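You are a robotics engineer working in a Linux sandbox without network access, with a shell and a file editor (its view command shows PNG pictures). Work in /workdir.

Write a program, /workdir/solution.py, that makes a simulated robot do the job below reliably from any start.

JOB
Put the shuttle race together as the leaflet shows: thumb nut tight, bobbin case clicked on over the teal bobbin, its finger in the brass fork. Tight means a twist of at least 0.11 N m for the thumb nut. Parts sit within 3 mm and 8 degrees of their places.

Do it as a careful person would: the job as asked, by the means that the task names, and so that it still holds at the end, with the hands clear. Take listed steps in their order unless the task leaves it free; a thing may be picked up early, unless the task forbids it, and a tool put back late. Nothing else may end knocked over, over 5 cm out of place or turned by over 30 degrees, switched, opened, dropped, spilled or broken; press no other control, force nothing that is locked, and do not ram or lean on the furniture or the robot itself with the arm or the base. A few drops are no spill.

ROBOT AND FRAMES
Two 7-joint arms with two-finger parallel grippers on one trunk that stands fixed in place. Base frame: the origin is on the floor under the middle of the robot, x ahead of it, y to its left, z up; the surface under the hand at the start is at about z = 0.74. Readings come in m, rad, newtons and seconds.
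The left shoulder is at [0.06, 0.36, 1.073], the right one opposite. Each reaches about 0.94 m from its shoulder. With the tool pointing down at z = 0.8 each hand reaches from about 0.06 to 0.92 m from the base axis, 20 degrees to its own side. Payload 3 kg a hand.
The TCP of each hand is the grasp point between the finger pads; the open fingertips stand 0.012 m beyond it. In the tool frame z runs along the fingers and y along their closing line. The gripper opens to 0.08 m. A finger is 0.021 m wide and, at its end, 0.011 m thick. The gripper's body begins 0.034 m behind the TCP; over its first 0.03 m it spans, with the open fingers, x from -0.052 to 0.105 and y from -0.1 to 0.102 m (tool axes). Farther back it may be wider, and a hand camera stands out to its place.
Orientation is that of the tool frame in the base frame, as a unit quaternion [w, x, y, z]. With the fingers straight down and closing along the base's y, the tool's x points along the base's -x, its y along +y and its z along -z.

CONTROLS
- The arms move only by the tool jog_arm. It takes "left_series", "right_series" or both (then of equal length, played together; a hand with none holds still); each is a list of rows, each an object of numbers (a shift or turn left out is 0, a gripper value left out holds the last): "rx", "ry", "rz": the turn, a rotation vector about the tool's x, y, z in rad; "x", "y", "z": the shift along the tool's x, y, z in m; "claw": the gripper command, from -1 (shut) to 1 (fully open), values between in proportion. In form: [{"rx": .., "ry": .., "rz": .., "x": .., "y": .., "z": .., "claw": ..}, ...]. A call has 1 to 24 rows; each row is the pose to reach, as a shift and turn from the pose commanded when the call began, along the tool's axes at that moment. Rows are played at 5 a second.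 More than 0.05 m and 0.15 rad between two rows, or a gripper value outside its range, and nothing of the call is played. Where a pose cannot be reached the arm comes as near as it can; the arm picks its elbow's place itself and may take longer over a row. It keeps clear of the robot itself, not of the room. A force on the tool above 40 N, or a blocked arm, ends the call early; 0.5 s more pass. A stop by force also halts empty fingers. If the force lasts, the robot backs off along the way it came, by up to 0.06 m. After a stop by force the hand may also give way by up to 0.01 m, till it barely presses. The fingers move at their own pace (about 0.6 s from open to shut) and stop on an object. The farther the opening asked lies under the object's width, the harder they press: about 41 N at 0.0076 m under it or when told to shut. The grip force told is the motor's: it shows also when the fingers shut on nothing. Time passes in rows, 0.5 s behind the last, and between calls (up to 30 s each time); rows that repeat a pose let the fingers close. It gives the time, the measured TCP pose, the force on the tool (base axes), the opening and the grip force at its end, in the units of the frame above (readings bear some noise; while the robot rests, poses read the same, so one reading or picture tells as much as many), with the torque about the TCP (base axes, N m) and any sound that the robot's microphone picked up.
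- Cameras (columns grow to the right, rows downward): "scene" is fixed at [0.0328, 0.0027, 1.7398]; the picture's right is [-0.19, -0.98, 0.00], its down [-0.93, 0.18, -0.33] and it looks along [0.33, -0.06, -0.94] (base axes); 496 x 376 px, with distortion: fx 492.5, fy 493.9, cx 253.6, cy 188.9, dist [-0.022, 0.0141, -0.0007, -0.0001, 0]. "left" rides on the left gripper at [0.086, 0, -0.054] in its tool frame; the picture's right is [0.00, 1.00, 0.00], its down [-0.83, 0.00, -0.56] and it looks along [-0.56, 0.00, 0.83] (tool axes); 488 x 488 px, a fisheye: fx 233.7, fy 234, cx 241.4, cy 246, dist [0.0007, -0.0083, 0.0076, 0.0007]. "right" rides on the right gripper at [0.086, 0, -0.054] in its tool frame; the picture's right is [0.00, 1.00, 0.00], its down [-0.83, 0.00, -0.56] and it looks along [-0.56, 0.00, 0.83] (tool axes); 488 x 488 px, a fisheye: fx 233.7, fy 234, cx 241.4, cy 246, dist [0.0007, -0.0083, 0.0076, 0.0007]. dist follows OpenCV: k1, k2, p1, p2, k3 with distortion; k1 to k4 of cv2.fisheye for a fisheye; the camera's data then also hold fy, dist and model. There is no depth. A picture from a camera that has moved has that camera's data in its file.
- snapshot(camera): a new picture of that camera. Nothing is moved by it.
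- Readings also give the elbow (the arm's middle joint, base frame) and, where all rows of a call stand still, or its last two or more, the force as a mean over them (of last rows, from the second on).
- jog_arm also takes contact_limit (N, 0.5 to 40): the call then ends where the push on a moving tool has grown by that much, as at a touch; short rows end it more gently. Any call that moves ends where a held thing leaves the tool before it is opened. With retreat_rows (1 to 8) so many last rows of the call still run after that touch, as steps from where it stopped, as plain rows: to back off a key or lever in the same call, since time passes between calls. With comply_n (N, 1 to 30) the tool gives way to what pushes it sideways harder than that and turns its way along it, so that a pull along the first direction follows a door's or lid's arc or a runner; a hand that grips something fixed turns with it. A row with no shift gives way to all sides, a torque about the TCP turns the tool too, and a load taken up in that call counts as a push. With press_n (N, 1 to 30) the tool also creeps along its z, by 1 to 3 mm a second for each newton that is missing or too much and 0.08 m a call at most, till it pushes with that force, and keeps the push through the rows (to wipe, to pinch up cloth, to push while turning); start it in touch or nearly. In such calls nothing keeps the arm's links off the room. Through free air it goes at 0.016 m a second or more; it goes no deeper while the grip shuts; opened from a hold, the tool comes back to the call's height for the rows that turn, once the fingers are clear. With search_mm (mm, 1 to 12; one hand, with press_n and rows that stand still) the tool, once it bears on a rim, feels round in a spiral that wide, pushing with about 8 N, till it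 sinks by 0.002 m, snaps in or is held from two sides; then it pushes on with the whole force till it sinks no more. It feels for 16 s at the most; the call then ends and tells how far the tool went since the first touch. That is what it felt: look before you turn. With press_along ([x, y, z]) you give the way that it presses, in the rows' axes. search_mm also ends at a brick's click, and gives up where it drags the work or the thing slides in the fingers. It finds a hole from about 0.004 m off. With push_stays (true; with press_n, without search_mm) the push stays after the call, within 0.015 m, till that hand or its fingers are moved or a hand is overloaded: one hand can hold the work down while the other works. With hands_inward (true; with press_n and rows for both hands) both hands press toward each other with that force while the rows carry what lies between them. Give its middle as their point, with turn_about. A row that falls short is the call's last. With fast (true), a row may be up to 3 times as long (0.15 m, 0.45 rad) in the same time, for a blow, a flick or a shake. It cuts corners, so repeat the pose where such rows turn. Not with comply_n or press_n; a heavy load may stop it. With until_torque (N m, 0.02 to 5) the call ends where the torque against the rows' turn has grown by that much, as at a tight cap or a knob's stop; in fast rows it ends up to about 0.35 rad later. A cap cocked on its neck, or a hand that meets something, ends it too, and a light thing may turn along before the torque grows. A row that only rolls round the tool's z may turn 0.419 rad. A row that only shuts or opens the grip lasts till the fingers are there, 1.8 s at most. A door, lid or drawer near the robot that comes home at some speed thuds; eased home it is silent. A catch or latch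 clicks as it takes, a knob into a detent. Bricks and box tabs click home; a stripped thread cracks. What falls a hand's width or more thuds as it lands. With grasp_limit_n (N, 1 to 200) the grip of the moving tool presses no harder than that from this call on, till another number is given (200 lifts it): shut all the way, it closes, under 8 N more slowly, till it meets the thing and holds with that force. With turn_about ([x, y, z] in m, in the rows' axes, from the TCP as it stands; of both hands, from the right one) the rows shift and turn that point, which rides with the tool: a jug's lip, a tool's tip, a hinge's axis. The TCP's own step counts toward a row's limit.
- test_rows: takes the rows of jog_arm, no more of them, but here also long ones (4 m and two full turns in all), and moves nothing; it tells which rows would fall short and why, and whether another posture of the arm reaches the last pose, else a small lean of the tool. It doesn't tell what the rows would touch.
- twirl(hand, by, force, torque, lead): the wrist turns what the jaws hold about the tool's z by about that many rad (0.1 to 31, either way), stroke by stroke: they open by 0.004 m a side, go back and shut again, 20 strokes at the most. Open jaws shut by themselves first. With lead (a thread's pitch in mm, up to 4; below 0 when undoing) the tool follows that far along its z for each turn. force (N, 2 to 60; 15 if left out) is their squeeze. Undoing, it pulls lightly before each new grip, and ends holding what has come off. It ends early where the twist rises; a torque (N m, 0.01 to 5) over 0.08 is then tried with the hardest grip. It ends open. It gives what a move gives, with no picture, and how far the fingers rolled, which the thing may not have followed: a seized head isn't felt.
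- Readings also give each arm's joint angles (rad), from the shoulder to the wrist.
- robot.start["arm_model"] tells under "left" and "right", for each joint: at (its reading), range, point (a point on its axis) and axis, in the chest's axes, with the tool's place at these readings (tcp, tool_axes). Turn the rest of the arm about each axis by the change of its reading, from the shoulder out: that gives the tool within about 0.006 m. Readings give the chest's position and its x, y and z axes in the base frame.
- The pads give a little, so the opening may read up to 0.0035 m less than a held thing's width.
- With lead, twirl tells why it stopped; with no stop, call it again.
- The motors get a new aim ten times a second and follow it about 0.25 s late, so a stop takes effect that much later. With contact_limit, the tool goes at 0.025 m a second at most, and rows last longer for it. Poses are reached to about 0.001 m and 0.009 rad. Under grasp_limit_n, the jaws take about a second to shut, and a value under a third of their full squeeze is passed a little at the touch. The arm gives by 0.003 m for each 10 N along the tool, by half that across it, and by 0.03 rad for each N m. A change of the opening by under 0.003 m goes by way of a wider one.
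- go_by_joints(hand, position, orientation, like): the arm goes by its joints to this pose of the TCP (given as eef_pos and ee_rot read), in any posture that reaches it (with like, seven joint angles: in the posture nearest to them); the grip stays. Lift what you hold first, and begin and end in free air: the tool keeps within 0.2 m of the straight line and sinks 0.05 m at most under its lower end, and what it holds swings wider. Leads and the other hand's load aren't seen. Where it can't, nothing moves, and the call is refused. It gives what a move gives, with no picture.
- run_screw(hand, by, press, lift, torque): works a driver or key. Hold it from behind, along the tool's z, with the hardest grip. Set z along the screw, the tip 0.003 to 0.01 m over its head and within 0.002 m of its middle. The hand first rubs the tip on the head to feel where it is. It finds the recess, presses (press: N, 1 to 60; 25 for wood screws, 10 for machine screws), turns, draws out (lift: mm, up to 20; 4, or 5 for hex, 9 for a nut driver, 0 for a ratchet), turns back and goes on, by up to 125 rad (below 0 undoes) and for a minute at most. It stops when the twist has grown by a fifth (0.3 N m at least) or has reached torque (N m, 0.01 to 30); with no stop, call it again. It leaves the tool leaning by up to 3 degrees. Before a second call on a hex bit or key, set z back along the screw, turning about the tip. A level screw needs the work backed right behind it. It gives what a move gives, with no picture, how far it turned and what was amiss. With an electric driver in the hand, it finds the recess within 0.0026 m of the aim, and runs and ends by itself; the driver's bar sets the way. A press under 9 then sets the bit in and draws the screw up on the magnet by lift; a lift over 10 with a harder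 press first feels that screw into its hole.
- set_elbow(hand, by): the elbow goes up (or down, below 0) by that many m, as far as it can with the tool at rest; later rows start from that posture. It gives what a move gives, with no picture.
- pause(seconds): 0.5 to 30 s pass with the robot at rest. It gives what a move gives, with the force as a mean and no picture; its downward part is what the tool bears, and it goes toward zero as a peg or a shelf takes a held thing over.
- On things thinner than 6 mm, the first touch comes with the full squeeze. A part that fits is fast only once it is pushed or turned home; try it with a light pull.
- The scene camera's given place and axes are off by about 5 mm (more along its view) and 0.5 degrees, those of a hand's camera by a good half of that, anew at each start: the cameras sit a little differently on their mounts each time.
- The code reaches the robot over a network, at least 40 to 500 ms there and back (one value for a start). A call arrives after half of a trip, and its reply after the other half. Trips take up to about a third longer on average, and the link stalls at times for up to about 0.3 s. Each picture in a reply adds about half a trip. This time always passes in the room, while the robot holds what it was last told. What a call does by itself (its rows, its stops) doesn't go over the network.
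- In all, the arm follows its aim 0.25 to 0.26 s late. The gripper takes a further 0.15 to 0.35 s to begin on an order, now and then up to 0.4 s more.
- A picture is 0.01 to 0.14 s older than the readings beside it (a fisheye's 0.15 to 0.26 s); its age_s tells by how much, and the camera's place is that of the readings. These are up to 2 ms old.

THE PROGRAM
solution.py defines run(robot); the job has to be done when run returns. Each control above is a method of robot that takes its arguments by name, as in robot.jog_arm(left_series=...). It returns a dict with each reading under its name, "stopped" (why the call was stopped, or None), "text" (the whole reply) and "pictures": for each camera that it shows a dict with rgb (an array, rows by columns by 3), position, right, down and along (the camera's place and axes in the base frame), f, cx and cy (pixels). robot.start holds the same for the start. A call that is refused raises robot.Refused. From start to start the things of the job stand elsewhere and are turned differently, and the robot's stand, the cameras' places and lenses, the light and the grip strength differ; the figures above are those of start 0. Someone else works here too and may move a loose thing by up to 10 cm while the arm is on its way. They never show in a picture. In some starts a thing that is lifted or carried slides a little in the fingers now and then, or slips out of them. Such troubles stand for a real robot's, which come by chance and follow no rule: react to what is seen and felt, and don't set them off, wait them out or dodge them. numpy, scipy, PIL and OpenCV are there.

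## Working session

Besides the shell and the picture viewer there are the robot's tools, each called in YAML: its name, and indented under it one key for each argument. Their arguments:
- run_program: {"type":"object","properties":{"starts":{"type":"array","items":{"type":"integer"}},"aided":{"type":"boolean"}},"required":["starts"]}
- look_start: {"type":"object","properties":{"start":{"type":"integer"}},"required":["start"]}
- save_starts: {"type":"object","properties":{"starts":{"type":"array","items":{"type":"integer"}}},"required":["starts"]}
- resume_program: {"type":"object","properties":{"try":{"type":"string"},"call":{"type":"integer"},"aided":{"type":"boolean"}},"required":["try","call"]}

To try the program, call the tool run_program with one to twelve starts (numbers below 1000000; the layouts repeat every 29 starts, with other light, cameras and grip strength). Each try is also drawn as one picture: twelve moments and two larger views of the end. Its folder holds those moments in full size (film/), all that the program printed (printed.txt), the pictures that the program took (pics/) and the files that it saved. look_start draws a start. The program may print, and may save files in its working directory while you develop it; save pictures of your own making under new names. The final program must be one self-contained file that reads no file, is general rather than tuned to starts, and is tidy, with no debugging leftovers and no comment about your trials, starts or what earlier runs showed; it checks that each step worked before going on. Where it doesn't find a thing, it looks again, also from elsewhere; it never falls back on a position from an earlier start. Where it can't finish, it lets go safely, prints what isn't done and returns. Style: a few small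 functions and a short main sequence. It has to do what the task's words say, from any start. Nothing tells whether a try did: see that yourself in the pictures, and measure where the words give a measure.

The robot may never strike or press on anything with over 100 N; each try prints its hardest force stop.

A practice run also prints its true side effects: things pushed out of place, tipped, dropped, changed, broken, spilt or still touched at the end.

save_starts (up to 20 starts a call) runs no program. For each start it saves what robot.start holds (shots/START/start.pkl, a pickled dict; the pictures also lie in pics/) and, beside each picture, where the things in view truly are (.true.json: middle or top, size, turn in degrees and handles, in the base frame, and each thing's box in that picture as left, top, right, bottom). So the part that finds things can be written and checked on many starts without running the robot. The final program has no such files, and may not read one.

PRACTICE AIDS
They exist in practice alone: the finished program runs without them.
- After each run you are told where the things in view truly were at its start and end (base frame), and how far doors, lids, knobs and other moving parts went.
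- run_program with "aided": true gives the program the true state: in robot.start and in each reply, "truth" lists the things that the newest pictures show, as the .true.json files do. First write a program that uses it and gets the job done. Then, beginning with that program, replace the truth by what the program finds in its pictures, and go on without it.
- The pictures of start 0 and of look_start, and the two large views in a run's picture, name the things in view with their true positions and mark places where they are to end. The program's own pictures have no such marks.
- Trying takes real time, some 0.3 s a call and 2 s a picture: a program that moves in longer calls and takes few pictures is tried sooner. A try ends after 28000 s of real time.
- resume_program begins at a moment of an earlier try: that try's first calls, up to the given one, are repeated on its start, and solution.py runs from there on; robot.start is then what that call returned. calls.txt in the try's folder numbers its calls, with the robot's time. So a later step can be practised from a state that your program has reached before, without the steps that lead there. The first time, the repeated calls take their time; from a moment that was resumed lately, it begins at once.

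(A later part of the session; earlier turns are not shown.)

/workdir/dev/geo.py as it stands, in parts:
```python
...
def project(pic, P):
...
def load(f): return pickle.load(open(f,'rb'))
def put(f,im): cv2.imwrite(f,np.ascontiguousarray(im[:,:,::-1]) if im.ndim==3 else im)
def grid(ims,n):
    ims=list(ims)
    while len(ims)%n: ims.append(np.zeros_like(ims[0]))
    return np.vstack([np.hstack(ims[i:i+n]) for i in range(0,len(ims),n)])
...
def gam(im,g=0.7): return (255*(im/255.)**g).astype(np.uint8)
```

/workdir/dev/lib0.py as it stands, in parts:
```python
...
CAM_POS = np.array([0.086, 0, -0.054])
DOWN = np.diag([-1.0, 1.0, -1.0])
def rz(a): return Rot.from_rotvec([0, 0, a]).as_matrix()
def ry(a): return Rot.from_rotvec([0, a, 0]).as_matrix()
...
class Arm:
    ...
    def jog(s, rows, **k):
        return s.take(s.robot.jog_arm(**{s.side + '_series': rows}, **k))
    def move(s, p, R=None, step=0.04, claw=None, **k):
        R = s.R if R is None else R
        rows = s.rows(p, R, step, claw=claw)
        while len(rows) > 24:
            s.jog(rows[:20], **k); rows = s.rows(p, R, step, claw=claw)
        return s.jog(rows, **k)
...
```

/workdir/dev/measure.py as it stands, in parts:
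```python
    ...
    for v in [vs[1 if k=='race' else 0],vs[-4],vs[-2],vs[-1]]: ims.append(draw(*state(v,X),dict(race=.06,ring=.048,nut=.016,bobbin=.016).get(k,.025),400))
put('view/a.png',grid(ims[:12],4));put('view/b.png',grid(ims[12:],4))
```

run_program:
  starts: [2]

```text
start 2: the program ran to its end; ended at 65 s after 52 calls; force stops 0; side effects: none; picture: runs/009_start2/film.png
truly, at the start (base frame, m): shuttle race middle [0.481, 0.012, 0.761], turned 160.0 degrees; shuttle hook middle [0.629, 0.013, 0.749], turned -20.0 degrees; teal bobbin middle [0.65, -0.106, 0.746], turned 116.0 degrees; race ring middle [0.468, 0.131, 0.746], turned -88.0 degrees; thumb nut middle [0.534, 0.12, 0.748], turned 28.0 degrees; bobbin case middle [0.516, -0.344, 0.749], turned 176.0 degrees; shuttle parts tray middle [0.48, -0.204, 0.747], turned -89.0 degrees; yellow t-shirt middle [0.756, 0.35, 0.777]; leaflet middle [0.806, -0.072, 0.873], turned -92.0 degrees; green long-sleeved top middle [0.753, -0.453, 0.769]
truly, at the end (base frame, m): shuttle race middle [0.481, 0.012, 0.761], turned 160.0 degrees; shuttle hook middle [0.629, 0.013, 0.749], turned -20.0 degrees; teal bobbin middle [0.65, -0.106, 0.746], turned 116.0 degrees; race ring middle [0.474, 0.188, 0.746], turned -88.0 degrees; thumb nut middle [0.534, 0.12, 0.748], turned 28.0 degrees; bobbin case middle [0.516, -0.344, 0.749], turned 176.0 degrees; shuttle parts tray middle [0.48, -0.204, 0.747], turned -89.0 degrees
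0801 0.1 None
step 35.7 [ 0.2 -0.1  0.1] [ 0.4  -0.1   0.41] [ 0.4 -0.4 -0.4] 0.0801 0.1 None
step 36.5 [-0.5 -0.6  0.5] [ 0.4  -0.1   0.41] [ 0.3  0.  -0.3] 0.0801 0.0 None
step 37.3 [-0.5 -0.5  0.5] [ 0.4  -0.1   0.41] [0.7 0.1 0.2] 0.0801 0.1 None
down 38.3 [ 0.3  0.1 -9.8] [ 0.4  -0.1   0.41] [ 0.1  0.8 -0.3] 0.0801 0.0 None
down cl 39.3 [  0.1   0.1 -19.6] [ 0.48 -0.18  0.41] [0.5 0.2 1. ] 0.0801 0.0 None
touch 41.7 [ 0.1 -0.6  5. ] [-0.16  0.01 -0.16] [ 0.   0.5 -0.5] 0.0801 0.1 None
pause 42.8 [ 0.1 -0.7  5.1] [-0.16  0.01 -0.16] [-0.3  0.  -0.4] 0.0801 0.0 None
touch 45.0 [-0.4  1.1  4. ] [ 0.4  -0.1  -0.24] [-0.9 -0.6  0.1] 0.0801 0.1 None
pause 46.2 [-0.3  1.1  4.1] [ 0.4  -0.1  -0.24] [ 0.9 -0.5  0.4] 0.0801 0.0 None
touch 48.4 [ 0.1 -0.6  4.7] [-0.16  0.01  0.17] [0.6 0.4 0. ] 0.0801 0.1 None
pause 49.5 [ 0.  -0.6  4.8] [-0.16  0.01  0.17] [-0.1 -0.3  0.2] 0.0801 0.0 None
touch slow 55.1 [ 0.  -0.9  4.9] [ 0.16 -0.01  0.08] [-1.2  0.   0.8] 0.0801 0.1 None
time_s: 55.1
left_eef_pos: [0.3998, 0.4998, 1.0498]
left_ee_rot: [0.0, 0.0, 1.0, 0.0]
left_wrist_force: [0.1, 0.0, -0.4]
left_torque: [-0.02, 0.0, -0.02]
left_gripper_width: 0.0796
left_gripper_force: 0.0
left_joint angles: [-0.11, -0.557, -0.269, 2.655, -0.164, 1.035, -0.255]
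left_elbow: [-0.0413, 0.3719, 1.3839]
right_eef_pos: [0.28, -0.1009, 0.7449]
right_ee_rot: [0.001, -0.682, 0.731, 0.001]
right_wrist_force: [-1.2, 0.0, 0.8]
right_torque: [-0.04, -0.01, -0.01]
right_gripper_width: 0.0801
right_gripper_force: 0.1
right_joint angles: [0.81, 0.365, -0.045, 2.815, -0.408, -0.044, -0.325]
right_elbow: [0.1929, -0.223, 1.3384]
right joints allow a turn about the tool's z of: [3.665, -4.014]
chest position: [0.0001, -0.0001, 1.0729]
chest axes: [[1.0, 0.0, 0.0001], [0.0, 1.0, 0.0], [-0.0001, 0.0, 1.0]]
shut 57.3 [ 1.1 -0.1 25.6] [ 0.16 -0.01 -0.08] [ 0.1 -0.1  0.2] 0.0001 14.9 None
touch slow 62.1 [-1.4  0.   4.3] [-0.34 -0.31  0.08] [0.4 0.6 1.1] 0.0001 15.5 None
half 64.3 [ 1.4  1.  24.9] [-0.23  0.41  0.08] [0.  0.4 0.2] 0.0401 0.1 None
{'stopped': None, 'text': "right hand would fall short: row 2 (row 2: the arm would meet the robot's body; short by 0.8 m and 0.0 rad; another posture of the arm reaches the last pose)", 'right hand would fall short': "row 2 (row 2: the arm would meet the robot's body; short by 0.8 m and 0.0 rad; another posture of the arm reaches the last pose)", 'pictures': {}}
{'stopped': None, 'text': 'every row is in reach', 'every row is in reach': '', 'pictures': {}}
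```

```bash
cd /workdir; cat runs/009*/printed.txt | head -48
```

```text
moved 4.8 [-0.8  0.1 -0.5] [-0.1  -0.13  0.06] [-0.1  0.5 -0.2] 0.0801 0.0 None
pause 5.9 [-0.7  0.  -0.4] [-0.1  -0.13  0.19] [ 0.4 -0.5  0.2] 0.0801 0.0 None
pause 7.0 [-0.7  0.  -0.4] [-0.1  -0.13  0.19] [ 0.3 -1.3  0. ] 0.0801 0.0 None
corr 7.8 [ 0.6 -0.2  0.5] [-0.1  -0.13 -0.28] [0.2 0.1 0.6] 0.0801 0.0 None
corr 8.6 [ 0.1  0.3 -0.6] [0.32 0.16 0.17] [ 0.  -0.3 -0.2] 0.0801 0.0 None
corr 9.4 [-0.8  0.2  0.5] [-0.1  -0.13  0.19] [-0.1  0.9  0.5] 0.0801 0.0 None
step 10.2 [-0.7  0.1  0.4] [-0.1  -0.13  0.19] [ 0.2  0.5 -0.2] 0.0801 0.0 None
step 11.0 [-0.8  0.1  0.4] [-0.1  -0.13  0.19] [-0.4 -0.6  0.9] 0.0801 0.0 None
step 11.8 [-0.8  0.1  0.4] [-0.1  -0.13  0.19] [ 0.6 -0.5 -0.6] 0.0801 0.0 None
down 12.8 [-0.4 -0.4 -8.8] [-0.1  -0.13  0.19] [-0.5 -0.1  0.1] 0.0801 0.0 None
down cl 13.8 [ -0.3  -1.  -18.9] [-0.1  -0.13  0.06] [ 0.1 -0.5  0.5] 0.0801 0.1 None
moved 16.6 [ 0.2  0.2 -0.5] [-0.09  0.48 -0.31] [0.9 0.2 0.2] 0.0801 0.1 None
pause 17.7 [-0.2  0.4 -0.9] [ 0.1   0.35 -0.06] [0.2 0.6 0.4] 0.0801 0.1 None
pause 18.8 [-0.2  0.4 -0.9] [ 0.1   0.35 -0.06] [0.4 0.2 0.2] 0.0801 0.1 None
corr 19.6 [ 0.6 -0.5  0.2] [-0.35  0.1  -0.15] [-0.1 -0.6 -0.7] 0.0801 0.1 None
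corr 20.5 [-0.6  0.6 -0.5] [ 0.35 -0.1  -0.06] [-0.3  0.1  0.5] 0.0801 0.1 None
corr 21.3 [0.1 0.1 0.2] [-0.1  -0.35 -0.06] [ 0.  -0.8  0.7] 0.0801 0.0 None
step 22.1 [0.3 0.  0.3] [-0.1  -0.35 -0.06] [ 1.4  0.6 -0.1] 0.0801 0.0 None
step 22.9 [0.2 0.1 0.2] [-0.1  -0.35 -0.06] [0.4 0.4 0.2] 0.0801 0.1 None
step 23.7 [-0.1  0.8  0.1] [-0.1  -0.35 -0.06] [-1.5 -0.8 -0.2] 0.0801 0.0 None
down 24.7 [  0.2   0.3 -10.3] [-0.1  -0.35 -0.06] [0.6 0.1 0.5] 0.0801 0.0 None
down cl 25.7 [  0.1   0.3 -20.1] [-0.1  -0.35 -0.06] [0.5 0.2 0.8] 0.0801 0.0 None
moved 30.3 [ 0.7 -0.8  1.6] [0.33 0.15 0.65] [-0.8 -0.4  0.7] 0.0801 0.1 None
pause 31.4 [ 0.6 -0.8  1.3] [0.17 0.32 0.33] [0.5 0.1 0.3] 0.0801 0.1 None
pause 32.5 [ 0.7 -0.8  1.3] [0.17 0.32 0.33] [0.  0.1 0.6] 0.0801 0.1 None
corr 33.3 [0.4 0.  0.1] [-0.32  0.01 -0.24] [ 0.3  0.  -1. ] 0.0801 0.1 None
corr 34.1 [ 0.3  0.1 -0.7] [-0.32  0.01 -0.16] [ 0.  -0.3  0.4] 0.0801 0.2 None
corr 34.9 [0.2 0.1 0.2] [ 0.48 -0.18  0.41] [-0.6  0.5  0.2] 0.0801 0.1 None
step 35.7 [ 0.2 -0.1  0.1] [ 0.4  -0.1   0.41] [ 0.4 -0.4 -0.4] 0.0801 0.1 None
step 36.5 [-0.5 -0.6  0.5] [ 0.4  -0.1   0.41] [ 0.3  0.  -0.3] 0.0801 0.0 None
step 37.3 [-0.5 -0.5  0.5] [ 0.4  -0.1   0.41] [0.7 0.1 0.2] 0.0801 0.1 None
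down 38.3 [ 0.3  0.1 -9.8] [ 0.4  -0.1   0.41] [ 0.1  0.8 -0.3] 0.0801 0.0 None
down cl 39.3 [  0.1   0.1 -19.6] [ 0.48 -0.18  0.41] [0.5 0.2 1. ] 0.0801 0.0 None
touch 41.7 [ 0.1 -0.6  5. ] [-0.16  0.01 -0.16] [ 0.   0.5 -0.5] 0.0801 0.1 None
pause 42.8 [ 0.1 -0.7  5.1] [-0.16  0.01 -0.16] [-0.3  0.  -0.4] 0.0801 0.0 None
touch 45.0 [-0.4  1.1  4. ] [ 0.4  -0.1  -0.24] [-0.9 -0.6  0.1] 0.0801 0.1 None
pause 46.2 [-0.3  1.1  4.1] [ 0.4  -0.1  -0.24] [ 0.9 -0.5  0.4] 0.0801 0.0 None
touch 48.4 [ 0.1 -0.6  4.7] [-0.16  0.01  0.17] [0.6 0.4 0. ] 0.0801 0.1 None
pause 49.5 [ 0.  -0.6  4.8] [-0.16  0.01  0.17] [-0.1 -0.3  0.2] 0.0801 0.0 None
touch slow 55.1 [ 0.  -0.9  4.9] [ 0.16 -0.01  0.08] [-1.2  0.   0.8] 0.0801 0.1 None
time_s: 55.1
left_eef_pos: [0.3998, 0.4998, 1.0498]
left_ee_rot: [0.0, 0.0, 1.0, 0.0]
left_wrist_force: [0.1, 0.0, -0.4]
left_torque: [-0.02, 0.0, -0.02]
left_gripper_width: 0.0796
left_gripper_force: 0.0
left_joint angles: [-0.11, -0.557, -0.269, 2.655, -0.164, 1.035, -0.255]
```

```bash
cd /workdir; cat dev/lib0.py > solution.py; cat >> solution.py <<'E'

def run(robot):
    np.set_printoptions(precision=1, suppress=True, linewidth=200)
    A = Arm(robot, 'right'); L = Arm(robot, 'left')
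    L.move([0.4, 0.5, 1.05])
    p = np.array([0.48, 0.1, 0.82]); R = rz(0.5) @ DOWN
    A.move(p, R)
    q0 = np.array(A.r['right_joint angles'])
    for d in ([1, 0, 0], [0, 1, 0]):
        log = []; qs = []
        for s in [1] * 12 + [-1] * 12:
            v = A.R.T @ (np.array(d) * s * 0.0002)
            A.jog([dict(x=v[0], y=v[1], z=v[2])]); log.append((A.p - p) * 1000); qs.append((np.array(A.r['right_joint angles']) - q0) * 1000)
        print(np.array(log).T); print(np.array(qs).T.round().astype(int))
    rng = np.random.default_rng(0)
    for gain in (0.5, 0.8):
      for k in range(6):
        p = np.array([rng.uniform(0.35, 0.6), rng.uniform(-0.1, 0.25), 0.81]); R = rz(rng.uniform(-1, 1)) @ DOWN
        A.move(p + [0, 0, 0.02], R); A.move(p, R); log = [(A.p - p) * 1000]
        for i in range(5):
            e = p - A.p; e[2] = 0
            v = A.R.T @ (gain * e)
            A.jog([dict(x=v[0], y=v[1], z=v[2])]); log.append((A.p - p) * 1000)
        A.jog([dict(z=0.001 * i) for i in range(1, 5)]); log.append((A.p - p) * 1000)
        print(gain, *[l[:2] for l in log])
E
```

```text
(no output)
```

run_program:
  starts: [2]

```text
start 2: the program ran to its end; ended at 146 s after 146 calls; force stops 0; side effects: none; picture: runs/010_start2/film.png
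truly, at the start (base frame, m): shuttle race middle [0.481, 0.012, 0.761], turned 160.0 degrees; shuttle hook middle [0.629, 0.013, 0.749], turned -20.0 degrees; teal bobbin middle [0.65, -0.106, 0.746], turned 116.0 degrees; race ring middle [0.468, 0.131, 0.746], turned -88.0 degrees; thumb nut middle [0.534, 0.12, 0.748], turned 28.0 degrees; bobbin case middle [0.516, -0.344, 0.749], turned 176.0 degrees; shuttle parts tray middle [0.48, -0.204, 0.747], turned -89.0 degrees; yellow t-shirt middle [0.756, 0.35, 0.777]; leaflet middle [0.806, -0.072, 0.873], turned -92.0 degrees; green long-sleeved top middle [0.753, -0.453, 0.769]
truly, at the end (base frame, m): shuttle race middle [0.481, 0.012, 0.761], turned 160.0 degrees; shuttle hook middle [0.629, 0.013, 0.749], turned -20.0 degrees; teal bobbin middle [0.65, -0.106, 0.746], turned 116.0 degrees; race ring middle [0.468, 0.131, 0.746], turned -88.0 degrees; thumb nut middle [0.534, 0.12, 0.748], turned 28.0 degrees; bobbin case middle [0.516, -0.344, 0.749], turned 176.0 degrees; shuttle parts tray middle [0.48, -0.204, 0.747], turned -89.0 degrees; leaflet middle [0.806, -0.072, 0.873], turned -92.0 degrees; yellow t-shirt middle [0.756, 0.35, 0.777]
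 0.   0.  -0.4 -0.1  0.   0.   0.  -0.2 -0.1  0. ]]
[[-1 -1 -1 -1 -1 -1 -1 -1 -3 -3 -3 -3 -3 -3 -3 -3 -3 -3 -3 -3 -3 -1 -1 -1]
 [ 1  1  1  1  3  3  3  3  1  1  5  5  5  5  5  5  5  1  3  3  3  3  1  1]
 [ 2  2  2  2  0  0  0  0  0  0  0  0  0  0  0  0  0  0  0  0  0  0  0  0]
 [ 0  0  0  0 -4 -4 -4 -4 -2 -2 -7 -7 -7 -7 -7 -7 -5 -2 -2 -2 -2 -4  2  2]
 [ 1  1  1  1  1  1  1  1  1  1  1  1  1  1  1  1  1  1  1  1  1  1  1  1]
 [-2 -4 -4 -4  0  0  0  0 -2 -2  0  0  0  0  0  0 -2 -4 -2 -2 -2 -2 -4 -4]
 [-2 -2 -2 -2 -4 -4 -4 -4 -5 -4 -5 -5 -5 -5 -5 -5 -4 -4 -4 -4 -4 -2  0  0]]
[[-0.3 -0.3 -0.3 -0.3 -0.6 -0.1 -0.3 -0.3 -0.3 -0.8 -0.8 -0.8 -0.8 -0.8 -0.8 -0.3 -0.3 -0.3 -0.3  0.3  0.3  0.3  0.3 -0.6]
 [ 0.2  0.2  0.2  0.2  1.   1.2  1.1  1.1  1.1  2.1  2.1  2.1  2.1  2.1  2.1  1.3  1.3  1.3  1.3  0.4  0.5  0.5  0.4 -0.1]
 [ 0.   0.   0.   0.   0.  -0.1  0.  -0.1 -0.1  0.1  0.   0.1  0.   0.1  0.   0.   0.1  0.1  0.1 -0.1  0.   0.   0.  -0.1]]
[[-1 -1 -1 -1  0  0  0  0  0  2  2  2  2  2  2  0  0  0  0 -1 -1 -1 -1 -1]
 [ 1  1  1  1  1  3  3  3  3  3  3  3  3  3  3  3  3  3  3  1  1  1  1  0]
 [ 0  0  0  0  2  0  0  0  0  0  0  0  0  2  0  0  0  0  0  0  0  0  0  0]
 [ 2  2  2  2  0 -4 -4 -4 -4 -5 -5 -5 -5 -5 -5 -4 -4 -4 -4 -2 -2 -2 -2  2]
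 [ 1  1  1  1  1  1  1  1  1  1  1  1  1  1  1  1  1  1  1  1  1  1  1  1]
 [-4 -4 -4 -4 -4 -2 -2 -2 -2  0  0  0  0  0  0 -2 -2 -2 -2 -2 -2 -2 -2 -4]
 [ 0  0  0  0  2  0  0  0  0  2  2  2  2  2  2  0  0  0  0 -2 -2 -2 -2  0]]
0.5 [ 0.3 -0.8] [ 0.1 -0.6] [-0.3  0.4] [-0.3  0.3] [-0.  -0.8] [-0.5  0.3] [0.2 0.5]
0.5 [0.2 0.9] [0.2 0.6] [-0.8  0.1] [ 1.  -0.4] [-0.6 -0. ] [-0.5  0.1] [-0.4 -0.1]
0.5 [ 0.3 -0.4] [ 0.1 -0.3] [ 0.1 -0.3] [ 0.1 -0.3] [-0.4  1. ] [ 0.3 -0.1] [ 0.3 -0.2]
0.5 [0.6 0.4] [0.6 0.4] [-0.4 -0.2] [-0.4 -0.2] [0.2 0.2] [0.  0.4] [-0.4 -0.2]
0.5 [ 0.2 -0.4] [ 0.  -0.5] [-0.2  0.4] [-0.2  0.3] [0.5 0.5] [-0.4 -0.1] [0.3 0. ]
0.5 [-0.2 -0. ] [-0.5 -0.6] [0.5 0.1] [0.5 0.1] [ 1.  -0.8] [-0.4 -0.5] [-0.7 -0.4]
0.8 [-0.3  0.5] [-0.2  0.1] [-0.2  0.2] [ 0.3 -0.8] [-0.2 -0.1] [-0.2 -0.1] [-0.   0.2]
0.8 [-0.1  0.4] [-0.1 -0.2] [-0.1 -0.2] [-0.1 -0.2] [-0.1 -0.2] [-0.1 -0.2] [ 0.1 -0.2]
0.8 [-0.1  0.1] [ 0.3 -0.8] [0.7 0.4] [-0.3 -0.1] [-0.2 -0.1] [0.6 0.3] [0.5 0.2]
0.8 [-0.4  0.7] [-0.1  0.5] [ 0.5 -0.5] [ 0.4 -0.4] [-0.1  0.4] [-0.1  0.4] [-0.1  0.2]
0.8 [0.3 1.1] [-0.5 -0.7] [ 0.5 -0.1] [ 0.4 -0.1] [ 0.4 -0.1] [-1.2  0.3] [-0.2  0.8]
0.8 [ 0.3 -0.3] [ 0.2 -0.4] [-0.4  0.5] [-0.4  0.4] [ 0.1 -0.4] [ 0.1 -0.4] [ 0.4 -0.4]
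```

```bash
cd /workdir; cat dev/lib0.py > solution.py; cat >> solution.py <<'E'

def hull():
    pts = [[x, y, z] for x in (-0.052, 0.035) for y in np.linspace(-0.102, 0.102, 7) for z in (-0.034, -0.1)]
    pts += [[0.11, y, -0.034] for y in (-0.02, 0.02)] + [[x, y, 0.012] for x in (-0.01, 0.01) for y in (-0.055, 0.055)]
    return np.array(pts)

def clearance(T, p, R):
    P = hull() @ R.T + p; d = [1.0]
    for n, t in T.items():
        if n == 'leaflet':
            q = (P - np.r_[t['centre'][:2], 0.74]) @ rz(np.radians(t['yaw'] + 90))
            front = -(q[:, 0] + 0.0965) * 0.87 + q[:, 2] * 0.5
            d.append(np.maximum(front, np.abs(q[:, 1]) - 0.21).min())
        elif 'corners' in t:
            d.append(np.maximum(np.linalg.norm(P[:, :2] - t['centre'][:2], axis=1) - 0.1, P[:, 2] - t['top_z']).min())
    return min(d)

def run(robot):
    T = {t['name']: t for t in robot.start['truth']}
    A = Arm(robot, 'right'); L = Arm(robot, 'left')
    def snap(arm, name):
        robot.pause(seconds=0.5)
        pic = arm.snap(); T.update({t['name']: t for t in arm.last['truth']})
        pickle.dump(dict(pic, truth=dict(T), side=arm.side, tcp=arm.p, R=arm.R), open(name + '.pkl', 'wb'))
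    def go(arm, p, R):
        half = Rot.from_matrix(R @ arm.R.T).as_rotvec()
        yaw = lambda R: np.arctan2(-R[1, 0], -R[0, 0])
        if abs(yaw(R) - yaw(arm.R)) > 2.5: arm.move((arm.p + p) / 2, rz((yaw(R) + yaw(arm.R)) / 2) @ DOWN)
        arm.move(p, R)
    k = 0
    for arm in (A, L): arm.move(np.r_[arm.p[:2], 1.06])
    A.move([0.45, -0.5, 1.06])
    for arm, sg in ((L, 1), (A, -1)):
        for x, y, z, tilt in [(0.52, 0.34, 1.08, 0), (0.52, 0.11, 1.08, 0), (0.32, 0.11, 0.97, 10), (0.32, 0.34, 0.97, 10)]:
            R = ry(np.radians(tilt)) @ DOWN
            arm.move(np.array([x, sg * y, z]) - R @ CAM_POS, R); snap(arm, f'survey{k}'); k += 1
        if arm is L: arm.move([0.3, 0.6, 1.05], DOWN)
    for name in ['shuttle race', 'shuttle hook', 'race ring', 'bobbin case', 'thumb nut', 'teal bobbin']:
        for again in range(2):
            c = np.array(T[name]['centre']); bearing = np.arctan2(c[1] + 0.36, c[0] - 0.06)
            best = []
            for dy in np.radians(np.arange(-135, 136, 15)):
                R = rz(bearing + dy) @ DOWN; p = np.r_[c[:2], 0.87] - R @ CAM_POS
                far = np.hypot(p[0] - 0.06, p[1] + 0.36)
                best.append((min(clearance(T, p, R), 0.03) - 0.003 * abs(dy) - max(0, far - 0.76), p, R))
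            s, p, R = max(best, key=lambda b: b[0])
            if not again:
                A.move(np.r_[A.p[:2], 0.9]); go(A, np.array([0.42, A.p[1], 0.93]), A.R); go(A, np.array([0.42, p[1], 0.93]), R)
            A.move(np.r_[p[:2], 0.88], R); A.move(p, R); snap(A, name.split()[1])
            print(name, round(s, 3), (A.p - p).round(3))
            if np.linalg.norm(np.array(T[name]['centre']) - c) < 0.005: break
            print('  moved', c, T[name]['centre'])
E
```

```text
(no output)
```

run_program:
  starts: [0,1,3,4,5,6]
  aided: true

```text
start 0: the program ran to its end; ended at 74 s after 70 calls; force stops 0; side effects: none; picture: runs/011_start0/film.png
truly, at the start (base frame, m): shuttle race middle [0.485, 0.091, 0.761], turned 89.0 degrees; shuttle hook middle [0.309, -0.269, 0.749], turned -90.0 degrees; teal bobbin middle [0.332, -0.028, 0.746], turned 93.0 degrees; race ring middle [0.453, -0.161, 0.757], turned 71.0 degrees; thumb nut middle [0.317, -0.113, 0.748], turned -129.0 degrees; bobbin case middle [0.373, -0.096, 0.749], turned -127.0 degrees; yellow t-shirt middle [0.656, 0.3, 0.777]; leaflet middle [0.683, -0.118, 0.873], turned -90.0 degrees; shuttle parts tray middle [0.424, -0.268, 0.747], turned -88.0 degrees; green long-sleeved top middle [0.653, -0.503, 0.769]
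truly, at the end (base frame, m): shuttle race middle [0.485, 0.091, 0.761], turned 89.0 degrees; shuttle hook middle [0.309, -0.269, 0.749], turned -90.0 degrees; teal bobbin middle [0.332, -0.028, 0.746], turned 93.0 degrees; race ring middle [0.453, -0.161, 0.757], turned 71.0 degrees; thumb nut middle [0.317, -0.113, 0.748], turned -129.0 degrees; bobbin case middle [0.373, -0.096, 0.749], turned -127.0 degrees; shuttle parts tray middle [0.424, -0.268, 0.747], turned -88.0 degrees; leaflet middle [0.683, -0.118, 0.873], turned -90.0 degrees; yellow t-shirt middle [0.656, 0.3, 0.777]
shuttle race 0.029 [-0.003 -0.    -0.001]
shuttle hook 0.03 [-0.     0.001 -0.002]
race ring 0.029 [-0.001  0.001  0.002]
bobbin case 0.03 [0.    0.001 0.   ]
thumb nut 0.03 [0.003 0.002 0.001]
teal bobbin 0.03 [0.002 0.    0.001]

start 1: the program ran to its end; ended at 109 s after 74 calls; force stops 0; side effects: none; picture: runs/011_start1/film.png
truly, at the start (base frame, m): shuttle race middle [0.605, -0.077, 0.761], turned -8.0 degrees; shuttle hook middle [0.647, -0.209, 0.749], turned -94.0 degrees; teal bobbin middle [0.606, -0.385, 0.746], turned -108.0 degrees; race ring middle [0.49, 0.071, 0.746], turned -139.0 degrees; thumb nut middle [0.635, -0.319, 0.748], turned -35.0 degrees; bobbin case middle [0.511, -0.334, 0.755], turned 46.0 degrees; leaflet middle [0.813, -0.154, 0.873], turned -99.0 degrees; shuttle parts tray middle [0.525, -0.26, 0.747], turned -90.0 degrees; yellow t-shirt middle [0.756, 0.299, 0.777]; green long-sleeved top middle [0.753, -0.503, 0.769]
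truly, at the end (base frame, m): shuttle race middle [0.605, -0.077, 0.761], turned -8.0 degrees; shuttle hook middle [0.647, -0.209, 0.749], turned -94.0 degrees; teal bobbin middle [0.606, -0.385, 0.746], turned -108.0 degrees; race ring middle [0.424, 0.112, 0.746], turned -142.0 degrees; thumb nut middle [0.635, -0.319, 0.748], turned -35.0 degrees; bobbin case middle [0.511, -0.334, 0.755], turned 46.0 degrees; shuttle parts tray middle [0.525, -0.26, 0.747], turned -90.0 degrees; leaflet middle [0.813, -0.154, 0.873], turned -99.0 degrees; green long-sleeved top middle [0.753, -0.503, 0.769]
shuttle race 0.028 [-0.001 -0.    -0.001]
shuttle hook 0.025 [ 0.001  0.001 -0.001]
race ring 0.03 [0.001 0.001 0.   ]
  moved [0.49  0.071 0.746] [0.424, 0.112, 0.746]
race ring 0.03 [-0.001  0.002  0.   ]
bobbin case 0.029 [ 0.    -0.    -0.001]
thumb nut 0.025 [ 0.001 -0.    -0.001]
teal bobbin 0.025 [-0.001 -0.001  0.002]

start 3: the program ran to its end; ended at 85 s after 70 calls; force stops 0; side effects: none; picture: runs/011_start3/film.png
truly, at the start (base frame, m): shuttle race middle [0.457, -0.014, 0.761], turned 140.0 degrees; shuttle hook middle [0.493, -0.248, 0.755], turned 127.0 degrees; teal bobbin middle [0.627, -0.11, 0.746], turned 4.0 degrees; race ring middle [0.614, -0.208, 0.755], turned -104.0 degrees; thumb nut middle [0.581, -0.002, 0.748], turned 7.0 degrees; bobbin case middle [0.669, -0.352, 0.749], turned -171.0 degrees; shuttle parts tray middle [0.515, -0.274, 0.747], turned -85.0 degrees; yellow t-shirt middle [0.756, 0.3, 0.777]; green long-sleeved top middle [0.753, -0.503, 0.769]; leaflet middle [0.817, -0.069, 0.873], turned -83.0 degrees
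truly, at the end (base frame, m): shuttle race middle [0.457, -0.014, 0.761], turned 140.0 degrees; shuttle hook middle [0.493, -0.248, 0.755], turned 127.0 degrees; teal bobbin middle [0.627, -0.11, 0.746], turned 4.0 degrees; race ring middle [0.614, -0.208, 0.755], turned -104.0 degrees; thumb nut middle [0.581, -0.002, 0.748], turned 7.0 degrees; bobbin case middle [0.669, -0.352, 0.749], turned -171.0 degrees; leaflet middle [0.817, -0.069, 0.873], turned -83.0 degrees; shuttle parts tray middle [0.515, -0.274, 0.747], turned -85.0 degrees; yellow t-shirt middle [0.756, 0.3, 0.777]
shuttle race 0.03 [ 0.001 -0.001 -0.   ]
shuttle hook 0.03 [ 0.001  0.002 -0.002]
race ring 0.029 [-0.    -0.     0.001]
bobbin case 0.025 [ 0.     0.001 -0.001]
thumb nut 0.029 [ 0.001 -0.001  0.001]
teal bobbin 0.026 [-0.     0.002  0.001]

start 4: the program ran to its end; ended at 105 s after 70 calls; force stops 0; side effects: none; picture: runs/011_start4/film.png
truly, at the start (base frame, m): shuttle race middle [0.468, 0.323, 0.761], turned 174.0 degrees; shuttle hook middle [0.395, -0.196, 0.749], turned -32.0 degrees; teal bobbin middle [0.421, 0.135, 0.746], turned 168.0 degrees; race ring middle [0.524, 0.004, 0.759], turned 166.0 degrees; thumb nut middle [0.507, 0.135, 0.748], turned 0.0 degrees; bobbin case middle [0.592, 0.092, 0.749], turned -14.0 degrees; shuttle parts tray middle [0.44, -0.04, 0.747], turned -92.0 degrees; leaflet middle [0.766, 0.082, 0.873], turned -81.0 degrees; yellow t-shirt middle [0.706, 0.499, 0.777]; green long-sleeved top middle [0.703, -0.303, 0.769]
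truly, at the end (base frame, m): shuttle race middle [0.468, 0.323, 0.761], turned 174.0 degrees; shuttle hook middle [0.395, -0.196, 0.749], turned -32.0 degrees; teal bobbin middle [0.421, 0.135, 0.746], turned 168.0 degrees; race ring middle [0.524, 0.004, 0.759], turned 166.0 degrees; thumb nut middle [0.507, 0.135, 0.748], turned 0.0 degrees; bobbin case middle [0.592, 0.092, 0.749], turned -14.0 degrees; shuttle parts tray middle [0.44, -0.04, 0.747], turned -92.0 degrees; leaflet middle [0.766, 0.082, 0.873], turned -81.0 degrees; yellow t-shirt middle [0.706, 0.499, 0.777]
shuttle race 0.024 [ 0.001 -0.    -0.001]
shuttle hook 0.03 [ 0.001 -0.002 -0.   ]
race ring 0.03 [ 0.002 -0.001  0.   ]
bobbin case 0.027 [-0.001  0.001  0.001]
thumb nut 0.03 [-0.001  0.001  0.001]
teal bobbin 0.03 [ 0.    -0.002 -0.001]

start 5: the program ran to its end; ended at 82 s after 70 calls; force stops 0; side effects: none; picture: runs/011_start5/film.png
truly, at the start (base frame, m): shuttle race middle [0.421, 0.14, 0.761], turned -153.0 degrees; shuttle hook middle [0.589, -0.216, 0.749], turned 126.0 degrees; teal bobbin middle [0.527, -0.339, 0.746], turned -35.0 degrees; race ring middle [0.545, -0.122, 0.759], turned 151.0 degrees; thumb nut middle [0.352, -0.036, 0.748], turned -69.0 degrees; bobbin case middle [0.571, 0.13, 0.749], turned -43.0 degrees; yellow t-shirt middle [0.706, 0.35, 0.777]; shuttle parts tray middle [0.475, -0.21, 0.747], turned -90.0 degrees; leaflet middle [0.744, -0.084, 0.873], turned -92.0 degrees; green long-sleeved top middle [0.703, -0.453, 0.769]
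truly, at the end (base frame, m): shuttle race middle [0.421, 0.14, 0.761], turned -153.0 degrees; shuttle hook middle [0.589, -0.216, 0.749], turned 126.0 degrees; teal bobbin middle [0.527, -0.339, 0.746], turned -35.0 degrees; race ring middle [0.545, -0.122, 0.759], turned 151.0 degrees; thumb nut middle [0.352, -0.036, 0.748], turned -69.0 degrees; bobbin case middle [0.571, 0.13, 0.749], turned -43.0 degrees; shuttle parts tray middle [0.475, -0.21, 0.747], turned -90.0 degrees; leaflet middle [0.744, -0.084, 0.873], turned -92.0 degrees; green long-sleeved top middle [0.703, -0.453, 0.769]
shuttle race 0.03 [ 0.001 -0.     0.002]
shuttle hook 0.025 [-0.    -0.001 -0.001]
race ring 0.027 [ 0.001 -0.002 -0.   ]
bobbin case 0.025 [ 0.001 -0.001  0.   ]
thumb nut 0.03 [0. 0. 0.]
teal bobbin 0.026 [ 0.002  0.002 -0.   ]

start 6: the program ran to its end; ended at 91 s after 74 calls; force stops 0; side effects: none; picture: runs/011_start6/film.png
truly, at the start (base frame, m): shuttle race middle [0.406, 0.001, 0.761], turned -71.0 degrees; shuttle hook middle [0.466, -0.435, 0.749], turned -26.0 degrees; teal bobbin middle [0.59, -0.042, 0.746], turned -72.0 degrees; race ring middle [0.533, -0.245, 0.76], turned -46.0 degrees; thumb nut middle [0.498, -0.07, 0.748], turned -176.0 degrees; bobbin case middle [0.495, -0.112, 0.75], turned -4.0 degrees; leaflet middle [0.756, -0.114, 0.873], turned -92.0 degrees; shuttle parts tray middle [0.475, -0.26, 0.747], turned -90.0 degrees; yellow t-shirt middle [0.706, 0.3, 0.777]; green long-sleeved top middle [0.703, -0.503, 0.769]
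truly, at the end (base frame, m): shuttle race middle [0.462, 0.035, 0.761], turned -69.0 degrees; shuttle hook middle [0.466, -0.435, 0.749], turned -26.0 degrees; teal bobbin middle [0.59, -0.042, 0.746], turned -72.0 degrees; race ring middle [0.533, -0.245, 0.76], turned -46.0 degrees; thumb nut middle [0.498, -0.07, 0.748], turned -176.0 degrees; bobbin case middle [0.495, -0.112, 0.75], turned -4.0 degrees; leaflet middle [0.756, -0.114, 0.873], turned -92.0 degrees; yellow t-shirt middle [0.706, 0.3, 0.777]; shuttle parts tray middle [0.475, -0.26, 0.747], turned -90.0 degrees
shuttle race 0.03 [ 0.001  0.001 -0.002]
  moved [0.406 0.001 0.761] [0.462, 0.035, 0.761]
shuttle race 0.03 [ 0. -0.  0.]
shuttle hook 0.026 [-0.    -0.003  0.002]
race ring 0.029 [-0.001 -0.001  0.003]
bobbin case 0.03 [ 0.001 -0.     0.002]
thumb nut 0.03 [-0.003 -0.    -0.   ]
teal bobbin 0.027 [ 0.     0.    -0.001]
```

```bash
cd /workdir; ls runs
```

```text
002_start1
004_start0
005_start0
006_start22
007_start8
008_start8
009_start2
010_start2
011_start0
011_start1
011_start3
011_start4
011_start5
011_start6
```

```bash
cd /workdir; cp solution.py dev/collect.py; cat > dev/mos.py <<'E'
import sys; sys.path.insert(0,'dev')
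from geo import *
def mosaic(run,res=0.001):
    X,Y=np.meshgrid(np.arange(0.85,0.2,-res),np.arange(0.55,-0.6,-res),indexing='ij')
    P=np.stack([X,Y,0*X+0.748],-1); best=np.zeros(X.shape); out=np.zeros(X.shape+(3,),np.uint8)
    for k in range(8):
        p=load(f'{run}/survey{k}.pkl'); uv=project(p,P).astype(np.float32)
        d=P-p['position']; r=np.linalg.norm(d,axis=-1)
        w=(-d[...,2]/r)**2/r*(np.hypot(uv[...,0]-244,uv[...,1]-244)<238)*(uv[...,1]<295)
        im=cv2.remap(p['rgb'],uv[...,0],uv[...,1],cv2.INTER_CUBIC); m=w>best; out[m]=im[m]; best[m]=w[m]
    return out
if __name__=='__main__':
    put('view/a.png',cv2.resize(grid([gam(mosaic(f'runs/011_start{s}'),0.8) for s in (3,4,5,6)],2),None,fx=0.8,fy=0.8,interpolation=cv2.INTER_AREA))
E
python3 dev/mos.py
```

```text
(no output)
```

View /workdir/view/a.png

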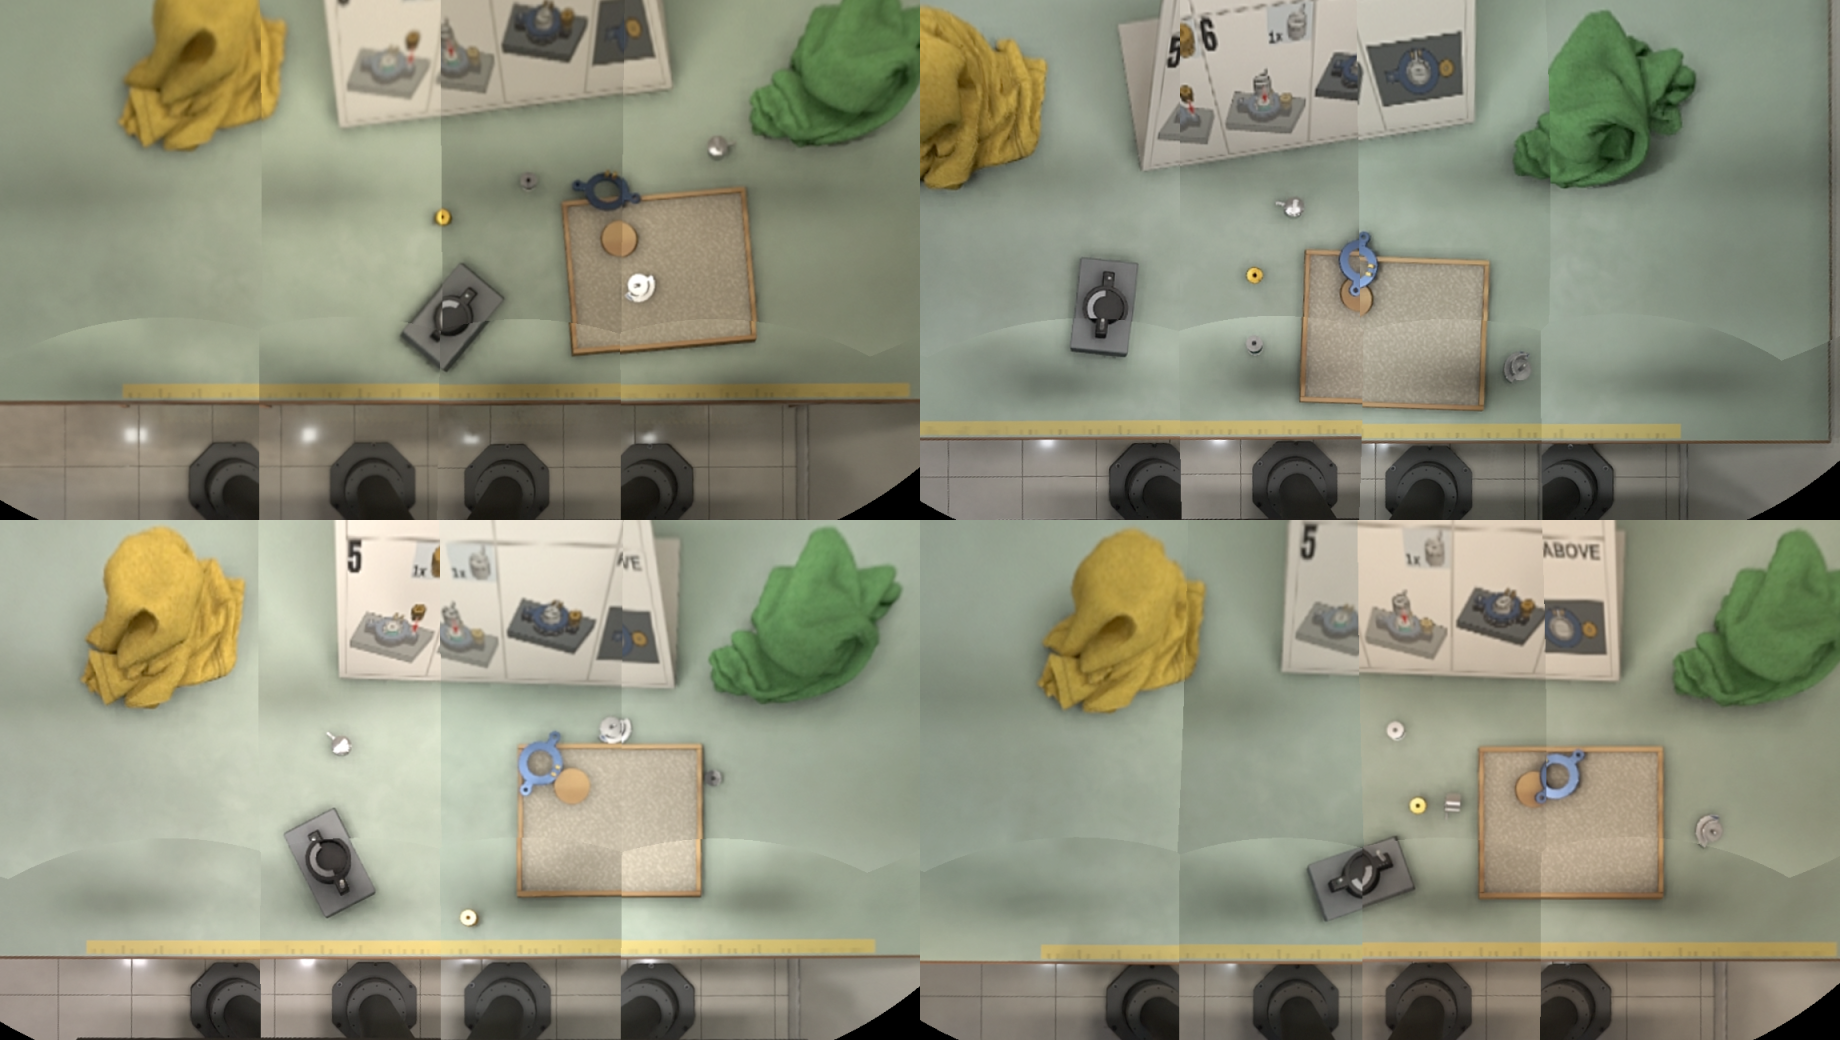

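```bash
cd /workdir; sed -i "/print(name, round(s, 3)/d" solution.py; cp solution.py dev/collect.py
```

```text
(no output)
```

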